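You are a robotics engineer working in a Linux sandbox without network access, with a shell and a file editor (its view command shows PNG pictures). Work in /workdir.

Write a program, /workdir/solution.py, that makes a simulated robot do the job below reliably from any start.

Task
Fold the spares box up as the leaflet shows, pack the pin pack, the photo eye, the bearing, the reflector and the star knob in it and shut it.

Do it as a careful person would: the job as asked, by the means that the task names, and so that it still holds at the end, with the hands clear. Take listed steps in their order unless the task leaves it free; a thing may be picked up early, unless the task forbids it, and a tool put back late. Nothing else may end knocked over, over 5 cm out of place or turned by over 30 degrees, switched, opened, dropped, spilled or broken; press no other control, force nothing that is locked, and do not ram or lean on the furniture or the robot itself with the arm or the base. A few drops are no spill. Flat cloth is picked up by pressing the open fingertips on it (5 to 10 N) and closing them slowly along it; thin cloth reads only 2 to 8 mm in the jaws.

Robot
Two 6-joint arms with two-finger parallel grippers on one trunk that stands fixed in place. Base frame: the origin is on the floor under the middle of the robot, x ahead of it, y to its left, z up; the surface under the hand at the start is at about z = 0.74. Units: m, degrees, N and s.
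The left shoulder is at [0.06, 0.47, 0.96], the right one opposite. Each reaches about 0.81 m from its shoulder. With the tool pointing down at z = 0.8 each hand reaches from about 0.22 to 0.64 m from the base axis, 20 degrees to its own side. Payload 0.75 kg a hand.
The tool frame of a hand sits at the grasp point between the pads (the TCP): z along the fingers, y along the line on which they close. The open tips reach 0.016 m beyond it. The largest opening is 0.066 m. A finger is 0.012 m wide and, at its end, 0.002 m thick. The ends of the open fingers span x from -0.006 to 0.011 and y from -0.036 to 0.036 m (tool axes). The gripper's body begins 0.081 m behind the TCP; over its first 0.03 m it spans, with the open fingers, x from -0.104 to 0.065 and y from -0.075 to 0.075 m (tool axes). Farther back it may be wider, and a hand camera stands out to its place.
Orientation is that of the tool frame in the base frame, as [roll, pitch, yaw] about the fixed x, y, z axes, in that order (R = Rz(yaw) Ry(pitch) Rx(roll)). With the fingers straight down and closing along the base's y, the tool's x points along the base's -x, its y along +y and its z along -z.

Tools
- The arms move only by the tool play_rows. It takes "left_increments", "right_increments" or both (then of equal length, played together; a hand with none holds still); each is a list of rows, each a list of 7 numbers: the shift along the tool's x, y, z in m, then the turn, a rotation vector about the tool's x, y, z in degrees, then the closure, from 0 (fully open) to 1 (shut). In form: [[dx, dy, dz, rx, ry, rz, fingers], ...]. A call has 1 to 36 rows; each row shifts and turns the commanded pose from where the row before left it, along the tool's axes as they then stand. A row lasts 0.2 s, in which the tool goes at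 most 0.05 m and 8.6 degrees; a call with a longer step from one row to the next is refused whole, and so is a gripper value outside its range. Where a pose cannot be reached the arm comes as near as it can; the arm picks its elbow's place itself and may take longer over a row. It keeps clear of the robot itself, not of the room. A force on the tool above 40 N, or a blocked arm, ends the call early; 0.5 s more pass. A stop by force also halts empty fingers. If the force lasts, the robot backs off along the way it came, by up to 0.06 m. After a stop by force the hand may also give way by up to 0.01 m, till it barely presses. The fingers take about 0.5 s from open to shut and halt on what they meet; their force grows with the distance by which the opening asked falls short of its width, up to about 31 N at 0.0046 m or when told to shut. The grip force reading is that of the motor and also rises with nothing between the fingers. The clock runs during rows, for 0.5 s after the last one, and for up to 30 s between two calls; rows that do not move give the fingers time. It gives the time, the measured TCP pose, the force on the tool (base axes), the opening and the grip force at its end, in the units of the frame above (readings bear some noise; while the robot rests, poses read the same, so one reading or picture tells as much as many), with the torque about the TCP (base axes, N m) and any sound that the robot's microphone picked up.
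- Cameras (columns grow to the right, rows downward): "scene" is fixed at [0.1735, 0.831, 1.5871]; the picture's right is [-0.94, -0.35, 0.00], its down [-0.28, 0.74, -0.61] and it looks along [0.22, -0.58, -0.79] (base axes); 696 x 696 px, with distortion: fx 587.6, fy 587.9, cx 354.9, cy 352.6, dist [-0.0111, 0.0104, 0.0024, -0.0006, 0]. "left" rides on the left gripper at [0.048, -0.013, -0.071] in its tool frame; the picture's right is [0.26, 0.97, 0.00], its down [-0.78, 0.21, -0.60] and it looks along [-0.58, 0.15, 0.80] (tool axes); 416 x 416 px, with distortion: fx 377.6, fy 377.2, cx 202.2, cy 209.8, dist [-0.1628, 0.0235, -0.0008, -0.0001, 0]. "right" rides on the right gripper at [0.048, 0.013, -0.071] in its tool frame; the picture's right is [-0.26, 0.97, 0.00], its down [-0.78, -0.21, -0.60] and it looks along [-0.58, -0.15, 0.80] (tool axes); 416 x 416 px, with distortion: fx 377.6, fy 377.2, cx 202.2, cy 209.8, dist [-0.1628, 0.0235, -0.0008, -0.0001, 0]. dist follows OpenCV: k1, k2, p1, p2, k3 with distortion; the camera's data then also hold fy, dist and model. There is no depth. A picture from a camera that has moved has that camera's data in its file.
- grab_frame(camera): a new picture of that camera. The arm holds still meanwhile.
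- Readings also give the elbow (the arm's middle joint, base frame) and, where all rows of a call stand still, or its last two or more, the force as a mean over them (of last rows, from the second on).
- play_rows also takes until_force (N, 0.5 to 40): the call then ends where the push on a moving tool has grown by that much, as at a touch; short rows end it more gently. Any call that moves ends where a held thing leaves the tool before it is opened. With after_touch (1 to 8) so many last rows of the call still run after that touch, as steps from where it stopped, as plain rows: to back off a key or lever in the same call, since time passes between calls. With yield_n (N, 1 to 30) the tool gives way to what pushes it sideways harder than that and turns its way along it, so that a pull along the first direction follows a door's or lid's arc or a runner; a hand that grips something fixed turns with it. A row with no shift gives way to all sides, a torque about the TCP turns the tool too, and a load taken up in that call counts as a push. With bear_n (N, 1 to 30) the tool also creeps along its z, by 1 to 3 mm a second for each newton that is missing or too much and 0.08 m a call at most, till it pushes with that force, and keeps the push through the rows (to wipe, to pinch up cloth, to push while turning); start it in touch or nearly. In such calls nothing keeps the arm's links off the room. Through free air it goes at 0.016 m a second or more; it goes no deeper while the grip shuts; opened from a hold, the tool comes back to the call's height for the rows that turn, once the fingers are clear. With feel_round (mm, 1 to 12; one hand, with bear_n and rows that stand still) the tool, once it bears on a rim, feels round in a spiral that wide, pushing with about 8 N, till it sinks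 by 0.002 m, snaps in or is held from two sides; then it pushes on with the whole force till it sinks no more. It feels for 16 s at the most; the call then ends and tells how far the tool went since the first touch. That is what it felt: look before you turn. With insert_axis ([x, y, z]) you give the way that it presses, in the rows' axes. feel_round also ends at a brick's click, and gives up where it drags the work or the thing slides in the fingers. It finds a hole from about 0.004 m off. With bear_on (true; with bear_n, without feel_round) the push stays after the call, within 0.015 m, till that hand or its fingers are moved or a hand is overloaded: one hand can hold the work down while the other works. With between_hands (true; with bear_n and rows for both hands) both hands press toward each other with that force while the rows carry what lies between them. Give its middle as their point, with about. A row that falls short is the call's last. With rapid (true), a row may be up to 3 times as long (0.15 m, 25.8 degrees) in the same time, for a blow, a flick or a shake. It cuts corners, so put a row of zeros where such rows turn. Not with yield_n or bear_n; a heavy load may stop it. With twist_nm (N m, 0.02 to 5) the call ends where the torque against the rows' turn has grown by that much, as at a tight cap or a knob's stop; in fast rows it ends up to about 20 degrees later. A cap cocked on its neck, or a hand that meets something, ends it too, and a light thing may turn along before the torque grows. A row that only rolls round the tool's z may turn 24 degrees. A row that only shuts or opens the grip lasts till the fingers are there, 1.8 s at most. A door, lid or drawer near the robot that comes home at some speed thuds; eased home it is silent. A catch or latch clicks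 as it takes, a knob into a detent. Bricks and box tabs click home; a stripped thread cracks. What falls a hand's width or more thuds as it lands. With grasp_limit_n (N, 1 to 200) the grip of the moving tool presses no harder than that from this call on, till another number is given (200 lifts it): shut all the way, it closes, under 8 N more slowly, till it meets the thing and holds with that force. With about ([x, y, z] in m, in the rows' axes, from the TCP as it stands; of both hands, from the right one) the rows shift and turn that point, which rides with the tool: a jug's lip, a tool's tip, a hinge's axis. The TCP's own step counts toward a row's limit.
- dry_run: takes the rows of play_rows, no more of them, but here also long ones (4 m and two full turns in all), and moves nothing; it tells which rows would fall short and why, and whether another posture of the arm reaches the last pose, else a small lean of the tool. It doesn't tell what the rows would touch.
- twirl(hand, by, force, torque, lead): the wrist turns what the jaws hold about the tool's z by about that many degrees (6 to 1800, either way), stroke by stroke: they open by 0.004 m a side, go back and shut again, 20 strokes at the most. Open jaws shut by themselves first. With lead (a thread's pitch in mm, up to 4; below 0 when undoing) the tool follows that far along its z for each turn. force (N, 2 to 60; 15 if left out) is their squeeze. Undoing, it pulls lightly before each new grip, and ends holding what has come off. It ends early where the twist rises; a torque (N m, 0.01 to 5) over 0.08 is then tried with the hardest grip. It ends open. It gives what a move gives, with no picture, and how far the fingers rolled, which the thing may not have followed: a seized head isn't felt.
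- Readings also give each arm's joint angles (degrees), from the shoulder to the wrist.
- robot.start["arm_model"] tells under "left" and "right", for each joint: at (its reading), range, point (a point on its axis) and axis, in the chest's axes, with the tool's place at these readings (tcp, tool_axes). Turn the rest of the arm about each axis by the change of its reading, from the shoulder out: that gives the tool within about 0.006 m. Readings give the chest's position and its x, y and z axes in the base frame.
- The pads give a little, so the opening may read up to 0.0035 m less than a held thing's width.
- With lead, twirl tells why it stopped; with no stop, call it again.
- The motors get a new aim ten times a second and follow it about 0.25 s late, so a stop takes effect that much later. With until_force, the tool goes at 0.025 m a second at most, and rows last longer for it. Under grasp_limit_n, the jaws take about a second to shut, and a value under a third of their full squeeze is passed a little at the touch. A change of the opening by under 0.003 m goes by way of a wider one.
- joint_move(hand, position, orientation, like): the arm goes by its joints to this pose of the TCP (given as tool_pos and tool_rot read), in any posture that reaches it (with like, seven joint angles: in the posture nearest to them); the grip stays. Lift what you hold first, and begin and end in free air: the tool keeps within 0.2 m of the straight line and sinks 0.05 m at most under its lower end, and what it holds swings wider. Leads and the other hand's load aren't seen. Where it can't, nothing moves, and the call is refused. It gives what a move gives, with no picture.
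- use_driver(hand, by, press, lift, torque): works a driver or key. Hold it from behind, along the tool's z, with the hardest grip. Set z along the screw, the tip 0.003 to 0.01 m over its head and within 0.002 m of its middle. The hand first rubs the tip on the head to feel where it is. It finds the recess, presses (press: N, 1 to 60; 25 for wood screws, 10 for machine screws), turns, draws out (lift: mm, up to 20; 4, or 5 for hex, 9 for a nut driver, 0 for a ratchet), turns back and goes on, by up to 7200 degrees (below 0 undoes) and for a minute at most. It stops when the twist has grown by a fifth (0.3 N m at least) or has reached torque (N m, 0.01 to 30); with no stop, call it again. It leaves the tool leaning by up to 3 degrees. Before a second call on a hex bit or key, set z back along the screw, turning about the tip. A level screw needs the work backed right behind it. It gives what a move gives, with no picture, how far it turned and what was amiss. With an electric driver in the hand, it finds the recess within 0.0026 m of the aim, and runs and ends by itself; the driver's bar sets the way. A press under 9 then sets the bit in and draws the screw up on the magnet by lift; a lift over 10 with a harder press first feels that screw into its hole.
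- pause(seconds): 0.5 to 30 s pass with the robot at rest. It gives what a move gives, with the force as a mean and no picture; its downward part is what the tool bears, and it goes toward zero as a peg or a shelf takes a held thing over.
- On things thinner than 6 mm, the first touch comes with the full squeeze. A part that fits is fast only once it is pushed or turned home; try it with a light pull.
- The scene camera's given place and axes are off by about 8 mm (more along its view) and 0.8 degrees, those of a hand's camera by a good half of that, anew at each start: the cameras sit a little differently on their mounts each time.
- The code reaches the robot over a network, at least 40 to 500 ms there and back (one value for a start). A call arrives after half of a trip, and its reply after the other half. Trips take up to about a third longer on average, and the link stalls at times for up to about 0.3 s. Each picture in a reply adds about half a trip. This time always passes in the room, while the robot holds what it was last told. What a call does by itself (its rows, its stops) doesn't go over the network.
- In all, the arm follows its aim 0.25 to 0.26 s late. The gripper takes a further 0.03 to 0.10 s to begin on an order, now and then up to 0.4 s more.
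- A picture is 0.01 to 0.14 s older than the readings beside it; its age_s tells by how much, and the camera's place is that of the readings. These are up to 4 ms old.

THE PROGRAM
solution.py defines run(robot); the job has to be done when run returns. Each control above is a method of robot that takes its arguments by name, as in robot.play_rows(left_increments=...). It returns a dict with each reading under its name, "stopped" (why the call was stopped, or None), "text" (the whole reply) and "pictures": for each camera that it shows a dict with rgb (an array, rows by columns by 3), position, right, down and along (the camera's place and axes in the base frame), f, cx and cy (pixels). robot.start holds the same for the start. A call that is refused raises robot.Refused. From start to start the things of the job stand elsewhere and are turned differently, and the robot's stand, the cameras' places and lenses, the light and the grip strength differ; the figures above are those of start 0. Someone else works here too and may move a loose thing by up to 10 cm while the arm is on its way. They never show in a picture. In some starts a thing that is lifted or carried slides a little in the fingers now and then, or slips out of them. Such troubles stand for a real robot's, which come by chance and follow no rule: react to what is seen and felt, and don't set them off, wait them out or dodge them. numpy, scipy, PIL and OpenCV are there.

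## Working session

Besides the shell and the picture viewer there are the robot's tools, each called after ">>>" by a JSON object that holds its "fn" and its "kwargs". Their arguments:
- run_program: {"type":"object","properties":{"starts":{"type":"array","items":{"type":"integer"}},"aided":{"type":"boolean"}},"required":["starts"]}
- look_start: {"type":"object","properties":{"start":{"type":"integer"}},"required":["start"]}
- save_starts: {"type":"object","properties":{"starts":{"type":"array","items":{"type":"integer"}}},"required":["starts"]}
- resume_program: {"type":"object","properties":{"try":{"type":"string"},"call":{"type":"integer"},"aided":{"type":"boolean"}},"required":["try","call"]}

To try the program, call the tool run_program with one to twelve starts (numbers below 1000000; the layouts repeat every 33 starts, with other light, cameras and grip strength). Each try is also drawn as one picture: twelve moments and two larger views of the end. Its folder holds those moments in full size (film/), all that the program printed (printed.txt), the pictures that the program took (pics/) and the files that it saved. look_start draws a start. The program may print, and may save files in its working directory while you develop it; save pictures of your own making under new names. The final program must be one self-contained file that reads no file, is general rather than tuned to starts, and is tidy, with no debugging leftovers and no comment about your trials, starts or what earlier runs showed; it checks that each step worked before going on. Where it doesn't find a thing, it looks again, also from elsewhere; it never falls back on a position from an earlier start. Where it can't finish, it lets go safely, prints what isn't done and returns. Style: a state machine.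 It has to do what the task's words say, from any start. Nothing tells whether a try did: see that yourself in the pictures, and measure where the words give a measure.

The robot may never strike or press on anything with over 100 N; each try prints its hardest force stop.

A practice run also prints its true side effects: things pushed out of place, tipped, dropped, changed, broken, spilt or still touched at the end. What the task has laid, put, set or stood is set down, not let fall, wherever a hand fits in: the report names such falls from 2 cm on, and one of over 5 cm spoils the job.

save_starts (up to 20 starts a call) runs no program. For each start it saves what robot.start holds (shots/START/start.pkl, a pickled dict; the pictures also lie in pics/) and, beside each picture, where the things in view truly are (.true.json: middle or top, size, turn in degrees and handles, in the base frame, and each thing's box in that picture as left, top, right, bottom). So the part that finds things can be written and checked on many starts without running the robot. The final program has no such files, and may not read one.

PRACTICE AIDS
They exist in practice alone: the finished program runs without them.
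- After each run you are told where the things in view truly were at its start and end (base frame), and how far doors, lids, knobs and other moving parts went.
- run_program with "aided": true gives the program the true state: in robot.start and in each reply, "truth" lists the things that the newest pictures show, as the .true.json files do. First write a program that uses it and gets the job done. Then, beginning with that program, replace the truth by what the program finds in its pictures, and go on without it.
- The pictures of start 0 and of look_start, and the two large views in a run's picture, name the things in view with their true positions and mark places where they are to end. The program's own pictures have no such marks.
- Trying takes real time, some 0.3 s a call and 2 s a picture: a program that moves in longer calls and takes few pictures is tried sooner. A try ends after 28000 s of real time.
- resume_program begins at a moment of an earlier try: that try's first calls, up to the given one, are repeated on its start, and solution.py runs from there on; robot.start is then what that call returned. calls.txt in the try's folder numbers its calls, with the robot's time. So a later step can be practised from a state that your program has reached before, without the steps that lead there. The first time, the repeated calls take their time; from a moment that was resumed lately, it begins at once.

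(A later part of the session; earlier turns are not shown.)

```bash
cd /workdir; cat lib/i_bench.py lib/a_geo.py
```

```text
# ---------------------------------------------------------------- knowing where things are, and getting about among them

AMPLE = 12.0


class Bench(Rig):
    """The robot at its table: it keeps track of the box and the parts, and moves the hands clear of them."""

    def __init__(self, robot):
        super().__init__(robot)
        view = self.belief.adopt(View('scene', robot.start['pictures']['scene']))
        self.table, self.parts, self.box_found = Table(view), spare_parts(), False
        self.home = {hand: self.rest_pose(hand, view.p) for hand in HANDS}
        self.unsure = {}
        self.belief.expect_box(vec(400, 250, 0), 0)

    @property
    def box(self):
        return self.belief.box

    # ---- getting about

    @staticmethod
    def rest_pose(hand, eye):
        """A pose beside the shoulder in which the arm hides least of the table from the scene camera."""
        spots = Raster((230, -350), (650, 650), 50).points.reshape(-1, 3)
        sight = spots[:, None] + (eye - spots)[:, None] * np.arange(100, 620, 25)[:, None] / eye[2]

        def cost(pose):
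            joints, _, p, _ = chain(hand, inverse(hand, *pose))
            near = [distance_to_line(sight, a, b) < radius for a, b, radius in
                    ((joints[1], joints[2], 50), (joints[2], joints[3], 45), (joints[3], p, 95))]
            return np.any(near, 0).any(1).sum() + np.linalg.norm(p - vec(400, 100, 0)) / 100
        ways = [-MIRROR[hand] * a for a in range(-90, 136, 15)]
        return min(((SHOULDER[hand] + 260 * heading(a) + 5 * Z, tool(a)) for a in ways), key=cost)

    def obstacles(self, hand=None, box=True, without=None):
        """Points on all that a hand must keep clear of; with a hand named, on the other arm too."""
        clouds = [self.table.leaflet] + ([self.arm[OTHER[hand]].cloud()] if hand else [vec(2000, 0, 0)[None]])
        clouds += [part.points() for part in self.parts if part.p is not None and part is not without]
        if box and self.box_found:
            cloud = box_cloud(self.box)
            clouds.append(cloud[cloud[:, 2] > 8])
        return np.concatenate(clouds)

    def ease(self, hand, poses, cloud, gap=WIDEST, load=None):
        """The least margin, in degrees of joint travel or millimetres of clearance, of some poses; at most AMPLE."""
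        least = min([AMPLE] + [room(hand, *pose[:2]) for pose in poses])
        if least < 0:
            return least - AMPLE
        blocks = hand_blocks(gap) if load is None else np.r_[hand_blocks(gap), [load.block]]
        return min([least] + [clearance(hand, *pose[:2], blocks, cloud) for pose in poses])

    def travel(self, hand, p, R, gap=None, height=80.0):
        """Through free air: up, across by the joints and down again, as low as the things in the way allow."""
        arm, cloud, routes = self.arm[hand], self.obstacles(hand), []
        for rise, draw in product((0, 30, 70, 130), (0, 120)):
            ends = [raised(hand, at, axes, height + rise) for at, axes in ((arm.p, arm.R), (p, R))]
            if min(room(hand, *end) for end in ends) < 0:
                continue
            first, last = (inverse(hand, *end) for end in ends)
            route = []
            for t in np.linspace(0, 1, int(np.abs(last - first).max() / 7) + 2):
                at, axes = forward(hand, first + (last - first) * t)
                at = at + draw * sin(180 * t) * unit((SHOULDER[hand] - at) * (1, 1, 0))
                route.append(raised(hand, at, axes, min(ends[0][0][2], ends[1][0][2])))
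            spare = [clearance(hand, *pose, hand_blocks(max(arm.gap, gap or 0)) if arm.load is None else
                               np.r_[hand_blocks(arm.opening), [arm.load.block]], cloud)
                     if room(hand, *pose) > 0 else -100 for pose in route]
            routes.append((min(spare), route))
            if min(spare) > 8:
                break
        if not routes:
            raise Trouble(f'the {hand} hand has no way to {p.round()}')
        route = max(routes, key=lambda r: r[0])[1]
        self.move(**{hand: [to(*route[0]), to(gap=gap, push=0)] + [to(*pose) for pose in route[1:]] + [to(p, R)]},
                  stride=40, turn=8, free=True)

    def rest(self, *hands):
        for hand in hands:
            if np.linalg.norm(self.arm[hand].p - self.home[hand][0]) > 30:
                self.travel(hand, *self.home[hand], WIDEST, 120)

    def withdraw(self, hand):
        """Stops pushing, loosens the grip and draws the fingers back and up."""
        arm = self.arm[hand]
        if arm.p[2] > 190:
            return
        gap = min(WIDEST, arm.opening + 12) if arm.opening > 1 else 0
        self.move(**{hand: [to(push=0), to(gap=gap), to(), to()]})
        p = arm.p - 35 * arm.R[:, 2]
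        self.move(**{hand: [to(p), to(*raised(hand, p, arm.R, p[2] + 45))]}, stride=15, free=True)

    # ---- looking

    def doubt(self, name, *angles):
        """Notes that a crease is being worked: the next look tries these angles for it, the likeliest first."""
        self.unsure[name] = angles
        self.belief.expect_fold(name, angles[0], 7)

    def best_fit(self, prior, views, widest=40):
        """Fits the box; tries other angles for the creases being worked, and for any panel that is not where it was."""
        def retry(name, angle):
            trial = prior.copy()
            for other in {name, *unsure}:
                trial.expect_fold(other, angle if other == name else best.box.fold[other], 7)
            return trial.fit(views, widest)
        best, unsure = prior.copy().fit(views, widest), set(self.unsure)
        for name, angles in self.unsure.items():
            for angle in angles[1:]:
                if best.agreement(name) < 0.7:
                    best = max(best, retry(name, angle), key=lambda belief: belief.merit)
        for name in CREASES:
            panel, worked = NAMES.index(name), name in self.unsure
            if best.agreement() > 0.45 and (best.agreement(name) < 0.6 if worked else best.missed[panel] > max(8, best.matched[panel])):
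                trial = retry(name, best.scan(views, name))
                if trial.merit > best.merit + 8 and (worked or trial.matched[panel] > max(8, 1.5 * trial.missed[panel])):
                    best = trial
                    unsure.add(name)
        return best

    def believe(self, belief, views):
        self.belief, self.unsure = belief, {}
        for view in views:
            belief.place(view)

    def look(self, *cameras, shift=2.5, enough=0.5):
        """Fits the box to new pictures, and gives the first of them."""
        views = [self.picture(camera) for camera in cameras]
        self.belief.expect_box(shift=shift, turn=shift / 2.5)
        self.belief.loosen_folds(1.0)
        best = self.best_fit(self.belief, views)
        if best.agreement() < enough and 'scene' not in cameras:
            views.append(self.picture('scene'))
            best = self.best_fit(self.belief, views)
        if best.agreement() < enough:
            raise Trouble('the box is not as it was')
        self.believe(best, views)
        return views[0]

    def find_box(self, view):
        """Searches a whole scene picture for the box."""
        trials = []
        for box in search_box(view, self.box, range(-180, 180, 4))[:3]:
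            trial = self.belief.copy()
            trial.expect_box(box.p, box.yaw, 60, 5)
            trial.loosen_folds(2.0)
            trials.append(self.best_fit(trial, [view], 14))
            if trials[-1].agreement() > 0.65:
                break
        best = max(trials, key=lambda belief: belief.merit, default=None)
        if best is None or best.agreement() < 0.45:
            raise Trouble('the box is not to be seen')
        self.believe(best, [view])
        self.box_found = True

    def sight_box(self, hand):
        """Fits the box to a hand's picture, however far off that hand's readings may be; tells whether that worked."""
        view, trial = self.picture(hand), self.belief
        trial.fit_fingertips(view, self.arm[hand].opening)
        trial = trial.copy()
        for box in search_box(view, trial.box, trial.box.yaw + np.arange(-9, 10, 3))[:1]:
            trial.take_in(view, box)
        if trial.fit([view], 20).agreement() < 0.65 or trial.matched.sum() < 60:
            return False
        self.believe(trial, [view])
        self.arm[hand].settle()
        return True

    def viewpoints(self, hand, target, distances):
        """Free poses from which the hand camera sees a spot: distance, pose and wrist angles."""
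        cloud, azimuth, found = self.obstacles(hand), bearing(target - SHOULDER[hand]), []
        for distance, swing, elevation, spin in product(distances, (0, -30, 30, -60, 60), (60, 45, 33), (0, -40, 40, -80, 80)):
            p, R = self.aimed(hand, target, distance, azimuth + swing, elevation, spin)
            if 240 < p[0] < 540 and p[2] > 85 and -R[2, 2] > cos(40) and self.ease(hand, [(p, R)], cloud) > 10:
                wrist = inverse(hand, p, R)[3:]
                if abs(wrist[2]) < 100:
                    found.append((distance, (p, R), wrist))
        return found

    def find_parts(self, view):
        """Looks for the parts that are not packed all over the table in a picture; gives those not seen."""
        missing = []

        def allowed(points):
            leaflet = np.interp(points[..., 1], *self.table.front.T[1::-1], left=1e3, right=1e3) if len(self.table.front) else 1e3
            return (self.table.margin(points) > 0) & (points[..., 0] < np.minimum(leaflet, 760)) & (sample(view.arms, view.project(points)) < 0.5)
        for part in self.parts:
            if part.packed or (part.p is not None and part.spot(view, 20)):
                continue
            likeness, p, _ = part.find(view, vec(450, 80, 0), 560, allowed)
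            if likeness > 0.4:
                before, part.p = part.p, p
                if part.spot(view, 10):
                    continue
                part.p = before
            missing.append(part)
        return missing

    def hunt_parts(self):
        """Looks over the table with both hand cameras till every part has been seen."""
        for hand, x, y in (('right', 420, -200), ('right', 420, 0), ('left', 480, 200), ('right', 580, -150), ('left', 420, 450)):
            if all(part.p is not None for part in self.parts):
                return
            self.rest(OTHER[hand])
            options = self.viewpoints(hand, vec(x, y, 0), (330, 400))
            if options:
                self.travel(hand, *max(options, key=lambda o: o[1][0][2])[1], WIDEST)
                self.find_parts(self.picture(hand))
        if any(part.p is None for part in self.parts):
            raise Trouble('a part is not to be found')
import copy
import re
from collections import Counter, namedtuple
from itertools import product

import cv2
import numpy as np
from scipy.spatial.transform import Rotation

# Lengths are in millimetres and angles in degrees; heights count from the table top.
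TABLE_HEIGHT = 740.0
X, Y, Z = np.eye(3)


# ---------------------------------------------------------------- geometry

def vec(*values):
    return np.array(values, float)


def unit(v):
    return np.asarray(v, float) / np.linalg.norm(v)


def rot(v):
    """The rotation matrix of a rotation vector."""
    return cv2.Rodrigues(np.radians(np.asarray(v, float)))[0]


def rotvec(R):
    return Rotation.from_matrix(R).as_rotvec(degrees=True)


def heading(a):
    return vec(np.cos(np.radians(a)), np.sin(np.radians(a)), 0)


def bearing(v):
    return np.degrees(np.arctan2(v[1], v[0]))


def wrap(a, period=360):
    return (a + period / 2) % period - period / 2


def sin(a):
    return np.sin(np.radians(a))


def cos(a):
    return np.cos(np.radians(a))


def from_metres(p):
    return np.array(p, float) * 1000 - TABLE_HEIGHT * Z


def to_metres(p):
    return [float(v) for v in (p + TABLE_HEIGHT * Z) / 1000]


def tool(yaw, lean=0, towards=0):
    """Fingers down with the hand camera looking towards the heading yaw; the tips then swing by lean towards a heading."""
    return rot(-lean * heading(towards + 90)) @ rot(yaw * Z) @ np.diag([-1., 1, -1])


# ---------------------------------------------------------------- arm kinematics (poses are those of the fingertips)

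HANDS = ('left', 'right')
OTHER = {'left': 'right', 'right': 'left'}
MIRROR = {'left': -1, 'right': 1}
SHOULDER = {'left': vec(60, 470, 220), 'right': vec(60, -470, 220)}
UPPER_ARM, FOREARM, HAND_LENGTH, BEND = 305.9, 300.0, 215.7, 11.31
TIP_BEYOND_TCP = 16.0


def chain(hand, q):
    """Points on the six joint axes, the axes, and the pose of the fingertips."""
    m = MIRROR[hand]
    waist = rot(m * q[0] * Z)
    fore = waist @ rot((q[1] + q[2]) * Y)
    rolled = fore @ rot(m * q[3] * Z)
    R = rolled @ rot(q[4] * Y) @ rot(m * q[5] * Z)
    elbow = SHOULDER[hand] + UPPER_ARM * (waist @ rot((q[1] + BEND) * Y))[:, 2]
    wrist = elbow + FOREARM * fore[:, 2]
    points = np.array([SHOULDER[hand], SHOULDER[hand], elbow, wrist, wrist, wrist])
    axes = np.array([m * Z, waist[:, 1], waist[:, 1], m * fore[:, 2], rolled[:, 1], m * R[:, 2]])
    return points, axes, wrist + HAND_LENGTH * R[:, 2], R


def forward(hand, q):
    return chain(hand, q)[2:]


def jacobian(hand, q):
    """Shift of the tips (mm) and turn of the hand (degrees) for one degree of each joint."""
    points, axes, p, _ = chain(hand, q)
    return np.radians(np.cross(axes, p - points)).T, axes.T


def inverse(hand, p, R):
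    """The six joint angles of a pose, or None where the arm is too short or too long."""
    m = MIRROR[hand]
    w = p - HAND_LENGTH * R[:, 2] - SHOULDER[hand]
    d = np.linalg.norm(w)
    if not 10 < d < UPPER_ARM + FOREARM - 0.1:
        return None
    slope = np.degrees(np.arccos(w[2] / d))
    a = slope - np.degrees(np.arccos((UPPER_ARM ** 2 + d * d - FOREARM ** 2) / (2 * UPPER_ARM * d)))
    b = slope + np.degrees(np.arccos((FOREARM ** 2 + d * d - UPPER_ARM ** 2) / (2 * FOREARM * d)))
    M = (rot(bearing(w) * Z) @ rot(b * Y)).T @ R
    return vec(m * bearing(w), a - BEND, b - a + BEND, m * bearing(M[:, 2]),
               np.degrees(np.arccos(np.clip(M[2, 2], -1, 1))), m * bearing([-M[2, 0], M[2, 1]]))


def room(hand, p, R):
    """How many degrees a pose leaves before the nearest joint limit or straight joint (below 0: out of reach)."""
    q = inverse(hand, p, R)
    if q is None:
        return -10 - abs(np.linalg.norm(p - HAND_LENGTH * R[:, 2] - SHOULDER[hand]) - UPPER_ARM - FOREARM)
    return min((q - vec(-175, -104, 20, -175, 6, -175)).min(), (vec(175, 70, 178, 175, 126, 175) - q).min())


BODY_FRONT, BODY_TOP, LINK_RADIUS = 177.0, 185.0, 35.0
CORNERS = np.array(list(product((0, 1), repeat=3)))


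def hand_blocks(gap):
    """Blocks (lowest and highest corner, in tool axes from the fingertips) that hold the fingers, gripper and camera."""
    half = gap / 2
    return np.array([((-6, -half - 8, -14), (11, half + 8, 0)), ((-8, -half - 19, -40), (11, half + 19, -14)),
                     ((-12, -0.6 * half - 30, -97), (12, 0.6 * half + 30, -40)), ((-25, -75, -135), (25, 75, -97)),
                     ((-104, -27, -150), (-25, 27, -100)), ((25, -32, -110), (65, 32, -73)), ((-35, -35, -230), (35, 35, -135))])


def block_corners(blocks, p, R):
    return p + (blocks[:, :1] + CORNERS * (blocks[:, 1:] - blocks[:, :1])) @ R.T


def distance_to_line(points, start, end):
    way = end - start
    along = np.clip((points - start) @ way / (way @ way), 0, 1)
    return np.linalg.norm(points - start - along[..., None] * way, axis=-1)


def clearance(hand, p, R, blocks, cloud):
    """How far a reachable pose keeps hand and forearm from a cloud of points, the robot's body and the table."""
    corners = block_corners(blocks, p, R)
    body = np.maximum(corners[..., 0] - BODY_FRONT, corners[..., 2] - BODY_TOP).min()
    local = ((cloud - p) @ R)[:, None]
    things = np.linalg.norm(np.maximum(0, np.maximum(blocks[:, 0] - local, local - blocks[:, 1])), axis=2).min()
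    elbow, wrist = chain(hand, inverse(hand, p, R))[0][2:4]
    return min(body, corners[3:7, :, 2].min(), things - 3, distance_to_line(cloud, elbow, wrist).min() - LINK_RADIUS)
```

```bash
cd /workdir; cat lib/j_handle.py; cat runs/062_start0/log.txt | cut -c1-200 | tail -90
```

```text
# ---------------------------------------------------------------- moving parts and the box about

def peering(p, R):
    """The pose from which the hand camera has a gripping place in full view."""
    return p - 62 * R[:, 2] + 33 * R[:, 0], R


def grip_pose(part, place, yaw, pitch, roll=0):
    """The pose in which a part that lies at a place is held: pitched along the part, and rolled across it."""
    level = part.level + 5 * abs(sin(pitch)) + part.width / 2 * abs(sin(roll))
    return place + level * Z, rot(roll * heading(yaw)) @ tool(yaw, pitch, yaw)


Grip = namedtuple('Grip', 'merit hand yaw pitch roll')


class Handler(Bench):
    """Takes and sets down the parts, and carries the box."""

    # ---- parts

    def grips(self, part, pitches=(15, 5, 24, 33, 40, -15, -30)):
        """The ways to grip a part where it lies, the best first."""
        cloud, found = self.obstacles(without=part), []
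        rolls = [roll for roll in (0, -12, 12, -20, 20) if part.level + part.width * abs(sin(roll)) < part.height - 3]
        for hand in HANDS:
            outwards = bearing(part.p - SHOULDER[hand])
            yaws = part.yaw + vec(0, 180) if part.period else outwards + vec(0, -30, 30, -60, 60, -90, 90)
            for yaw, pitch, roll in product(yaws, pitches, rolls if part.period else [0]):
                p, R = grip_pose(part, part.p, yaw, pitch, roll)
                margin = self.ease(hand, [(p, R), (p + 40 * Z, R), peering(p, R)], cloud, part.width + 24)
                if margin > 1:
                    found.append(Grip(margin - abs(pitch - 12) / 8 - abs(roll) / 2 - abs(wrap(yaw - outwards)) / 60, hand, yaw, pitch, roll))
        return sorted(found, reverse=True)

    def take(self, part, grip):
        """Looks at a part from close by and lifts it. Tells whether it did; if the part lies otherwise, the grip needs planning anew."""
        hand, arm, expected, turned = grip.hand, self.arm[grip.hand], part.p, part.yaw
        self.rest(OTHER[hand])
        self.travel(hand, *peering(*grip_pose(part, part.p, *grip[2:])), WIDEST)
        if not part.spot(self.picture(hand), 45):
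            part.p, part.packed = None, False
            raise Trouble(f'the {part.name} is not where it was')
        turned = wrap(part.yaw - turned, 180) if part.period else 0
        if np.linalg.norm(part.p - expected) > 25 or abs(turned) > 20:
            return False
        p, R = grip_pose(part, part.p, grip.yaw + turned, grip.pitch, grip.roll)
        self.move(**{hand: [to(p + 34 * Z, R, min(WIDEST, part.width + (10 if part.packed else 24)))]}, stride=20, free=True)
        self.move(**{hand: [to(p + 6 * Z), to(p), to()]}, stride=9)
        if arm.pose[0][2] > p[2] + 6:
            raise Trouble(f'the fingers came down on the {part.name}')
        self.move(**{hand: [to(gap=0), to(), to(), to()]}, grip=20)
        if not -7 < arm.opening - part.width < 5:
            raise Trouble(f'the {part.name} is not rightly in the fingers')
        arm.load, part.packed = part, False
        self.origin, part.p = (part.p, p, R), None
        self.move(**{hand: [to(p + 22 * Z)]}, stride=8, free=True)
        return True

    def set_down(self, hand, place, p, R):
        """From just above a place: lowers the held part onto it, lets go and lifts the hand."""
        arm = self.arm[hand]
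        part = arm.load
        if arm.opening < part.width - 10:
            arm.load = None
            raise Trouble(f'the {part.name} has slipped')
        self.move(**{hand: [to(p + 12 * Z, R)]}, stride=10, free=True)
        self.move(**{hand: [to(p - 1.5 * Z), to()]}, stride=3)
        arm.load, part.p, part.yaw = None, place, bearing(-R[:, 0])
        arm.gap = arm.opening
        self.move(**{hand: [to(gap=arm.opening + 9), to(), to(), to(p + 30 * Z)]}, stride=10)
        self.move(**{hand: [to(*raised(hand, p, R, 75))]}, free=True)

    def free_spots(self, part, hand, keep_out):
        """Places on the table for a part, lying along the line from the shoulder, the handiest first."""
        spots = Raster((self.table.near + 30, self.table.right + 30), (720, 620), 14).points.reshape(-1, 3)
        reach = np.linalg.norm((spots - SHOULDER[hand])[:, :2], axis=1)
        cost = np.maximum(reach - 480, 0) + 0.3 * np.linalg.norm(spots - part.p, axis=1)
        usable = (reach < 710) & (outside(keep_out, spots) > 36)
        others = self.obstacles(without=part)
        others = others[others[:, 2] < 60, :2]
        for spacing in (34, 24):
            for spot in spots[usable][cost[usable].argsort()]:
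                yaw = bearing(spot - SHOULDER[hand])
                points = part.points(spot, yaw)
                if (self.table.margin(points).min() > 18 and outside(keep_out, points).min() > spacing - 6
                        and np.linalg.norm(others[:, None] - points[:, :2], axis=2).min() > spacing):
                    yield spot, yaw

    def shift(self, part, keep_out, later, giver, taker):
        """The giver moves a part outside an outline, to where the taker can get it beside the later box; tells whether there was a way."""
        cloud, walls = self.obstacles(without=part), box_cloud(later)
        grips = sorted({grip.pitch: grip for grip in reversed(self.grips(part)) if grip.hand == giver}.values(), reverse=True)
        for spot, outwards in self.free_spots(part, taker, keep_out) if grips else ():
            again = (grip_pose(part, spot, outwards, pitch) for pitch in (15, 24, 33))
            if all(self.ease(taker, [pose, peering(*pose)], np.r_[cloud, walls], part.width + 24) < 6 for pose in again):
                continue
            for change, grip, lying in product((0, -12, 12), grips, (outwards, outwards + 180)):
                p, R = grip_pose(part, spot, lying, grip.pitch + change)
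                if grip.merit > grips[0].merit - 6 and self.ease(giver, [(p, R), (p + 40 * Z, R)], cloud, part.width + 12) > 6:
                    if self.take(part, grip):
                        self.travel(giver, p + 25 * Z, R, height=part.level + 36)
                        self.set_down(giver, spot, p, R)
                    return True
        return False

    def berth(self, part, lying, pitch):
        """A part's place in the box, and the pose that holds it there."""
        place = self.box.at(*part.berth, CARD)
        return place, *grip_pose(part, place, self.box.yaw + lying, pitch)

    def packing_plan(self, part):
        """The best grip with which a part can be put into its berth, with the hand's heading and pitch there."""
        cloud, plans, margins = self.obstacles(without=part), [], {}
        for hand, lying, pitch in product(HANDS, (90, -90), (15, 5, 21, -10)):
            _, p, R = self.berth(part, lying, pitch)
            margin = min(self.ease(hand, [(p, R)], cloud[cloud[:, 2] > 55], part.width + 5),
                         self.ease(hand, [(p + 65 * Z, R)], cloud, part.width, part))
            if margin > 0:
                margins[hand, lying, pitch] = margin - abs(wrap(lying - bearing(p - SHOULDER[hand]))) / 30
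        for grip, ((hand, lying, pitch), margin) in product(self.grips(part), margins.items()):
            if hand == grip.hand and abs(pitch - grip.pitch) <= 12 and abs(grip.roll) <= 12:
                plans.append((grip.merit + margin - abs(pitch - grip.pitch) / 4, grip, lying, pitch))
        return max(plans)[1:] if plans else None

    def stow(self, part, grip, lying, pitch):
        """Puts a part into its berth, and looks whether it lies there."""
        hand = grip.hand
        if not self.take(part, grip):
            return
        _, p, R = self.berth(part, lying, pitch)
        self.travel(hand, p + 60 * Z, R, height=p[2] + 60)
        self.look(hand, 'scene', shift=4)
        place, p, R = self.berth(part, lying, pitch)
        self.move(**{hand: [to(p + 52 * Z, R)]}, free=True)
        self.set_down(hand, place, p, R)
        part.packed = True
        self.travel(hand, *peering(part.p + 45 * Z, R), WIDEST)
        view = self.look(hand, shift=4)
        if not part.spot(view, 35):
            part.p, part.packed = None, False
            raise Trouble(f'the {part.name} is not in the box')

    # ---- the box

    def courses(self, goal, cloud):
        """Runs of boxes from where the box stands to a goal that keep it clear of things, the plainest first."""
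        box = self.box
        outline, low = hull_of(box.local(box_cloud(box))), cloud[cloud[:, 2] < 60]
        start, end = (np.r_[b.at(0, 60)[:2], b.yaw] for b in (box, goal))
        wanted, found = min(15, outside(outline, box.local(low)).min() - 2), []
        turns = [turn for turn in wrap(goal.yaw - box.yaw) + vec(0, -360, 360) if abs(turn) < 220]
        for via, turn in product([None, *product((370, 330, 410), (200, 280, 360, 440))], turns):
            end[2] = start[2] + turn
            keys = [start, end] if via is None else [start, np.r_[via, start[2]], np.r_[via, end[2]], end]
            stands = np.concatenate([np.linspace(a, b, int(max(np.linalg.norm((b - a)[:2]) / 30, abs(b - a)[2] / 8)) + 2)[1:]
                                     for a, b in zip(keys, keys[1:])])
            boxes = [Box(vec(x, y, 0) - rot(yaw * Z) @ vec(0, 60, 0), rot(yaw * Z), box.fold) for x, y, yaw in stands]
            found.append((min(0, min(outside(outline, b.local(low)).min() for b in boxes) - wanted), boxes))
        return sorted(found, key=lambda f: -f[0])

    def carry(self, goal):
        """Pinches a side that stands up and carries the box by it."""
        cloud, plans = self.obstacles(box=False), []
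        holds = [(sign, mark, hand, yaw, pitch) for hand in HANDS for pitch in (0, -15, 15, -30) for yaw in (-90, 90)
                 for sign, mark in ((-1, '-'), (1, '+')) if self.box.fold['side' + mark] > 60]

        def pinch(box, sign, mark, hand, yaw, pitch):
            fold = box.fold['side' + mark]
            return (box.at(sign * (86.5 + 22 * cos(fold)), 45, CARD / 2 + 22 * sin(fold)),
                    box.R @ tool(yaw, sign * (fold - 90), 0) @ rot(pitch * Y))
        for (lack, boxes), hold in product(self.courses(goal, cloud), holds):
            plans.append((lack + self.ease(hold[2], [pinch(b, *hold) for b in [self.box] + boxes], cloud, 30), boxes, hold))
            if plans[-1][0] > 7:
                break
        margin, boxes, hold = max(plans, key=lambda plan: plan[0])
        if margin < -10:
            raise Trouble('there is no way to carry the box')
        hand = hold[2]
        self.rest(OTHER[hand])
        p, R = pinch(self.box, *hold)
        self.travel(hand, p - 55 * R[:, 2], R, WIDEST)
        self.look(hand, shift=4)
        p, R = pinch(self.box, *hold)
        self.move(**{hand: [to(p - 35 * R[:, 2], R, 30), to(p)]}, stride=10, free=True)
        self.move(**{hand: [to(gap=0), to(), to()]}, grip=200)
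        if not 0.7 < self.arm[hand].opening < 6:
            raise Trouble('the side of the box is not in the fingers')
        path = [pinch(b, *hold) for b in [self.box] + boxes]
        self.move(**{hand: [to(p + 4 * Z, R) for p, R in path] + [to(*path[-1])]}, stride=16, turn=4.5, holding=True)
        self.belief.expect_box(goal.p, goal.yaw)
        p, R = path[-1]
        self.move(**{hand: [to(gap=30), to(), to(), to(p - 55 * R[:, 2])]}, stride=15, free=True)
        self.look(hand, 'scene', shift=8)

    def drag(self, p):
        """Slides the flat blank under a fingertip."""
        cloud, plans = self.obstacles(box=False), []
        start = self.box.at(0, 55, CARD)
        end = start + p - self.box.p
        for hand, lean in product(HANDS, (0, 15, 30)):
            outwards = bearing(start - SHOULDER[hand])
            R = tool(outwards, lean, outwards)
            plans.append((self.ease(hand, [(start, R), (start + 50 * Z, R), (end, R)], cloud, 0) - lean / 10, hand, lean, R))
        _, hand, _, R = max(plans, key=lambda plan: plan[0])
        self.rest(OTHER[hand])
        self.travel(hand, start + 50 * Z, R, 0)
        self.move(**{hand: [to(start), to(push=-8 * Z), to(end), to(), to(push=0)]}, stride=8)
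        self.belief.expect_box(self.box.p + (self.arm[hand].pose[0] - start))
        self.move(**{hand: [to(end + 70 * Z)]}, free=True)
        self.look(hand, 'scene', shift=12)

    def hold(self, hand, y, lean, force):
        """Presses the base down with the shut fingers of one hand, which leans away to its own side."""
        if self.arm[hand].push.any():
            return
        R = tool(0, lean, 90 * MIRROR[hand])
        self.rest(OTHER[hand])
        self.travel(hand, self.box.at(0, y, 75), self.box.R @ R, WIDEST)
        self.look(hand, 'scene', shift=4)
        self.move(**{hand: [to(gap=0), to(), to(self.box.at(0, y, CARD + 5), self.box.R @ R)]}, stride=14, free=True, grip=200)
        self.move(**{hand: [to(self.box.at(0, y, CARD)), to(push=-force * Z)]}, stride=4)

    def let_go(self, hand):
        arm = self.arm[hand]
        if arm.push.any():
            self.move(**{hand: [to(push=0), to(arm.p + 75 * Z)]}, stride=15, free=True)
  #75 look l 106/23 err[ 4.8 -3.3] -0.5  
  #77 look l 75/31 err[ 4.9 -3.1] -0.6  
   MSG#84 stopped in row 2 (left hand): the force on the tool passed its limit at 40 N (the readings are from after the stop); the commanded
#84 folding up the sides: stopped in row 2 (left hand): the force on the tool passed its limit at 40 N (the readin
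#84 t=180 [277s cpu 10] recover
  #88 look s 618/17 err[ 4.6 -1.2] -0.2  ->side+=87 ->front ear+=-32 ->back ear+=-17
#88 t=188 [289s cpu 12] fold_sides
 #88 work side- 0 along0 pitch20 at [447.4 421.2] -177
  #90 look l 158/13 err[ 2.3 -1. ] -0.2  
  #92 look l 114/3 err[ 2.  -0.2] -0.2  
  #106 look l+s 547/34 err[ 4.3 -1. ] -0.1 wing-=-5(0) ->side-=-1
 #106 work side- -1 along0 pitch20 at [446.7 421. ] -177
  #108 look l 111/3 err[ 2.9 -0.1] -0.1 wing-=-5(0) 
  #120 look l+s 524/26 err[ 3.7 -1.1] -0.7 wing-=-5(0) ->side-=9
 #120 work side- 9 along0 pitch20 at [441.3 420.1] -176
  #122 look l 97/6 err[ 2.4 -0.3] -0.5 wing-=-5(0) 
  #130 look l+s 457/39 err[ 3.3 -1.6] -0.6 wing-=-5(0) ->side-=30
 #130 work side- 30 along0 pitch20 at [434.7 419.6] -176
  #132 look l 98/4 err[ 2.5 -1. ] -0.6 wing-=-4(0) 
  #140 look l+s 367/27 err[ 3.8 -1.2] 0.3 wing-=-4(0) ->side-=58
 #140 work side- 58 along0 pitch20 at [434.2 419.2] -176
  #142 look l 55/11 err[ 3.  -1.2] 0.3 front ear+=-25(-20) 
  #151 look l+s 401/50 err[ 4.1 -1.4] 0.1  ->side-=82 ->front ear-=-7 ->back ear-=-6
#151 t=304 [499s cpu 17] fold_front_ears
 #151 take photo eye [300.2   2.3] right [127.  15.   0.]
   spot photo eye r True [302.1   5.2] err [-1.1  2.8] 2 z10 tilt0
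 #163 take bearing [ 295.  -188.4] right [110.2  15.    0. ]
   spot bearing r True [ 296.3 -184. ] err [ 2.7 -1. ]  z8 tilt0
 #174 take reflector [551.2  71. ] left [343.  24.   0.]
   spot reflector l True [555.7  76. ] err [-0.7 -4. ] 0 z8 tilt0
 #186 take star knob [342.1  76.5] right [62.7 15.   0. ]
   spot star knob r True [343.9  80.5] err [ 2.1 -3.5]  z12 tilt0
 #198 carry from [427.9 418.4] -176 to [388.  15.]
  #201 look l 112/25 err[ 2.4 -3.7] 0.3  
  #209 look l+s 420/61 err[ 1.8 -0.9] 0.2 front ear-=-7(-42) 
  ASSIST front ear- -7->-42
 #209 work inner 0 along0 pitch-20 at [390.2  12.9] 1
  #212 look r 81/6 err[ 2.4 -2.5] 0.1  
  #214 look r 49/1 err[ 2.9 -2.4] 0.2  
  #228 look r+s 557/21 err[ 1.  -0.9] -0.6  ->inner=12
  #232 look l+s 392/8 err[ 1.1 -2.1] -0.6  
 #234 sweep right front ear- 3
  #236 look r 225/25 err[ 0.5 -1.4] -0.3  
  #242 look r+s 508/61 err[ 1.8 -1. ] -0.4  ->front ear-=99
 #242 sweep right front ear+ 3
  #244 look r 158/45 err[ 0.4 -1.3] -0.3  
  #250 look r+s 506/108 err[ 2.7 -1. ] 0.1 side+=78(83) front ear+=96(101) ->front ear+=96
#250 t=545 [881s cpu 29] roll_front
 #250 roll
  #252 look r 60/24 err[2.5 1.3] 0.2 side+=79(83) front ear+=97(101) 
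   MSG#258 stopped in row 3 (right hand): the force on the tool passed its limit at 40 N (the readings are from after the stop); the commande
#258 rolling the front wall in: stopped in row 3 (right hand): the force on the tool passed its limit at 40 N (the 
#258 t=569 [925s cpu 29] recover
  #265 look s 441/21 err[ 1.6 -0.8] -0.2 front=47(52) top=-7(15) inner=60(33) front ear+=97(101) side-=78(83) ->front=47 ->top=-7 ->inner=60
  ASSIST top -7->15
  ASSIST inner 60->33
   spot star knob s False [ 504. -280.] err [ 0. -3.]  z12 tilt0
#265 t=586 [957s cpu 32] roll_front
  #268 look l+s 373/49 err[ 1.1 -1.8] -0.4 front=47(52) side-=79(83) 
 #270 roll
  #272 look r 18/8 err[ 1.1 -1.3] -0.2 side-=79(83) 
  #288 look r+s 481/46 err[ 2.5 -1.2] -0.0 top=4(14) inner=101(73) front ear+=98(89) front ear-=99(89) ->front=53 ->top=4 ->inner=101
  ASSIST inner 101->73
 #288 roll
  #290 poor fit 14/9
  #290 look r 14/9 err[1.8 0.2] 0.1 top=6(14) front ear+=98(89) front ear-=99(89) 
   MSG#296 stopped in row 3 (right hand): the force on the tool passed its limit at 40 N (the readings are from after the stop); the commande
#296 rolling the front wall in: stopped in row 3 (right hand): the force on the tool passed its limit at 40 N (the 
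#296 t=666 [1113s cpu 38] recover
  #303 look s 422/61 err[2.6 0.2] -0.3 front=49(43) top=47(17) inner=96(73) front ear+=98(93) front ear-=99(94) ->front=49 ->top=47 ->inner=96
  ASSIST top 47->17
  ASSIST inner 96->73
   spot star knob s False [ 504. -280.] err [ 0. -3.]  z12 tilt0
#303 t=683 [1143s cpu 41] roll_front
  #306 look l+s 383/31 err[ 2.8 -1.8] -0.3 front=49(43) front ear+=99(93) front ear-=99(94) 
 #308 roll
  #310 poor fit 13/12
  #311 look r+s 315/7 err[ 2.4 -0.8] -0.4 front ear+=98(93) 
  #325 look r+s 571/145 err[ 3.2 -1.6] -0.3 top=-4(13) inner=73(62) ->front=25 ->top=-4 ->inner=73
  ASSIST top -4->13
 #325 roll
  #327 look r 37/8 err[2.6 0.2] -1.1  
  #341 look r+s 566/146 err[ 2.5 -1.3] -0.3 top=-7(12) inner=72(58) ->front=25 ->top=-7 ->inner=72
  ASSIST top -7->12
 #341 roll
  #343 look r 32/12 err[1.6 0.4] -0.3  
  #357 look r+s 568/133 err[ 2.8 -1.3] -0.3 top=-6(12) inner=72(58) ->front=24 ->top=-6 ->inner=72
  ASSIST top -6->12
#357 Not done: rolling the front wall in, creasing the wings and the flap, folding in the back ears, raising the ba
END #363 t=837 real 1434s cpu 60s roll_front {'survey': 1, 'calibrate': 2, 'make_room': 1, 'fold_sides': 11, 'fold_front_ears': 9, 'roll_front': 7}
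```

```bash
cd /workdir; for s in 28 9 21 27 23 7; do echo "=== $s"; grep -n -A7 -m2 " sweep " runs/062_start$s/log.txt | cut -c1-230; done; grep -h -B3 -m1 " sweep " runs/062_start{28,9,21,27,23,7}/log.txt | cut -c1-150
```

```text
=== 28
90: #254 sweep right front ear- 3
91-  #256 look r 264/63 err[ 1.5 -0.3] -0.1 top=0(9) inner=12(3) 
92-  #262 poor fit 230/291
93-#262 folding in the front ears: the box is not as it was
94-#262 t=523 [952s cpu 43] recover
95-  #269 look s 646/32 err[ 3.  -0.5] -0.0  ->front ear-=2
96-#269 t=541 [986s cpu 45] fold_front_ears
97- #269 take photo eye [ 300.3 -194.7] right [105.  15.   0.]
--
103: #294 sweep right front ear- 3
104-  #296 look r 275/37 err[ 1.2 -0.3] -0.1 top=0(8) inner=12(4) 
105-   MSG#298 stopped in row 14 (right hand): the force on the tool passed its limit at 40 N (the readings are from after the stop); the command
106-#298 folding in the front ears: stopped in row 14 (right hand): the force on the tool passed its limit at 40 N (the
107-#298 t=603 [1099s cpu 48] recover
108-  #305 look s 632/20 err[ 1.8 -0.7] 0.3  ->front ear-=5
109-#305 t=620 [1125s cpu 50] fold_front_ears
110- #305 carry from [422.2  43.7] 6 to [388.  15.]
=== 9
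69: #208 sweep right front ear- 3
70-  #210 look r 258/47 err[-0.6 -0.3] -0.2  
71-  #216 look r+s 478/72 err[2.5 0.3] 0.1  ->front ear-=6
72: #216 sweep right front ear- 3
73-  #218 look r 275/42 err[0.4 0.6] -0.0  
74-   MSG#220 stopped in row 14 (right hand): the force on the tool passed its limit at 40 N (the readings are from after the stop); the command
75-#220 folding in the front ears: stopped in row 14 (right hand): the force on the tool passed its limit at 40 N (the
76-#220 t=462 [843s cpu 24] recover
77-  #227 look s 471/34 err[3.1 0. ] 0.4  ->front ear-=4
78-#227 t=479 [872s cpu 27] fold_front_ears
79- #227 take photo eye [579.4 -81.3] right [180. -15. -12.]
=== 21
77: #227 sweep right front ear- 3
78-  #229 look r 250/53 err[ 1.9 -3. ] -0.7  
79-  #235 look r+s 473/106 err[6.4 0.4] -0.2 inner=14(11) front ear-=112(4) ->front ear-=112
80-  ASSIST front ear- 112->4
81: #235 sweep right front ear- 3
82-  #237 look r 276/29 err[ 4.4 -0.1] -0.6 inner=14(11) 
83-   MSG#239 stopped in row 11 (right hand): the force on the tool passed its limit at 40 N (the readings are from after the stop); the command
84-#239 folding in the front ears: stopped in row 11 (right hand): the force on the tool passed its limit at 40 N (the
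85-#239 t=488 [784s cpu 25] recover
86-  #246 look s 487/24 err[ 5.6 -2.3] -1.0 top=-0(4) ->front ear-=4
87-#246 t=504 [806s cpu 27] fold_front_ears
88- #246 carry from [424.4  46.3] 8 to [392.   12.6]
=== 27
78: #234 sweep right front ear- 3
79-  #236 look r 253/52 err[3.2 0.9] 0.6 front ear-=-31(-35) 
80-  #242 look r+s 430/76 err[6.5 4.7] 1.1 front ear-=8(4) ->front ear-=8
81: #242 sweep right front ear- 3
82-  #244 look r 265/28 err[4.8 3.6] 0.9  
83-   MSG#246 stopped in row 11 (right hand): the force on the tool passed its limit at 40 N (the readings are from after the stop); the command
84-#246 folding in the front ears: stopped in row 11 (right hand): the force on the tool passed its limit at 40 N (the
85-#246 t=488 [793s cpu 25] recover
86-  #253 look s 623/14 err[5.5 2.5] 1.2  ->front ear-=5
87-   spot bearing s False [ 316. -212.] err [ 3. -2.]  z8 tilt0
88-   spot bearing s False [ 541.4 -155.2] err [-222.4  -58.8]  z8 tilt0
=== 23
61: #195 sweep right front ear- 3
62-  #197 look r 248/58 err[-0.1  1.4] 0.2  
63-  #203 look r+s 533/81 err[2. 2.] 0.6 side+=84(88) side-=88(92) ->front ear-=-5
64: #203 sweep right front ear- 3
65-  #205 look r 293/19 err[1.3 1.4] 0.3 side+=84(88) 
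66-   MSG#207 stopped in row 12 (right hand): the force on the tool passed its limit at 40 N (the readings are from after the stop); the command
67-#207 folding in the front ears: stopped in row 12 (right hand): the force on the tool passed its limit at 40 N (the
68-#207 t=373 [732s cpu 28] recover
69-  #214 look s 452/61 err[1.2 2.1] 0.7  ->front ear-=4
70-#214 t=389 [757s cpu 29] fold_front_ears
71- #214 carry from [437.8  46.9] 11 to [398.   9.]
=== 7
73: #239 sweep right front ear- 3
74-  #241 look r 191/25 err[ 0.5 -2.9] -0.3  
75-  #247 look r+s 389/72 err[2.  0.7] 0.8  ->front ear-=4
76: #247 sweep right front ear- 3
77-  #249 look r 265/53 err[0.6 0.1] 0.2  
78-   MSG#251 stopped in row 13 (right hand): the force on the tool passed its limit at 40 N (the readings are from after the stop); the command
79-#251 folding in the front ears: stopped in row 13 (right hand): the force on the tool passed its limit at 40 N (the
80-#251 t=485 [901s cpu 30] recover
81-  #258 look s 537/19 err[ 0.7 -1.1] 0.3  ->front ear-=4
82-   spot pin pack s False [ 458. -226.] err [-3. -2.] -1 z11 tilt0
83-   spot bearing s False [ 346. -226.] err [-3. -2.]  z8 tilt0
  #232 look r 85/12 err[ 0.1 -1.2] -0.2 back ear-=-23(-26) 
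  #248 look r+s 470/30 err[ 2.  -0.4] -0.3 top=0(9) inner=12(3) ->inner=12
  #252 look l+s 597/53 err[ 3.  -0.5] 0.0 top=0(9) inner=12(3) 
 #254 sweep right front ear- 3
--
  #189 look r 86/11 err[ 1.5 -2.3] -0.5  
  #202 look r+s 641/35 err[ 1.1 -1.5] -0.3  ->inner=13
  #206 look l+s 418/27 err[ 1.  -1.5] -0.4  
 #208 sweep right front ear- 3
--
  #207 look r 102/11 err[ 5.9 -4.2] -1.1  
  #221 look r+s 625/27 err[ 3.1 -3. ] -0.6  ->inner=13
  #225 look l+s 545/31 err[ 2.9 -2.8] -0.6  
 #227 sweep right front ear- 3
--
  #214 look r 81/5 err[ 3.  -0.4] 0.4  
  #228 look r+s 702/13 err[3.7 0.6] 0.4 front ear-=-31(-35) ->inner=12
  #232 look l+s 467/43 err[4.1 1.7] 0.7 front ear-=-31(-35) 
 #234 sweep right front ear- 3
--
  #181 look r 112/5 err[0.3 0. ] 0.7  
  #189 look r+s 649/84 err[0.5 1.3] 0.0  ->inner=26
  #193 look l+s 468/40 err[0.7 1.2] 0.1  
 #195 sweep right front ear- 3
--
  #221 look r 65/6 err[ 0.8 -1.7] -0.6  
  #233 look r+s 547/50 err[-0.6 -1.8] -0.3  ->inner=11
  #237 look l+s 355/18 err[-0.4 -2.8] -0.3  
 #239 sweep right front ear- 3
```

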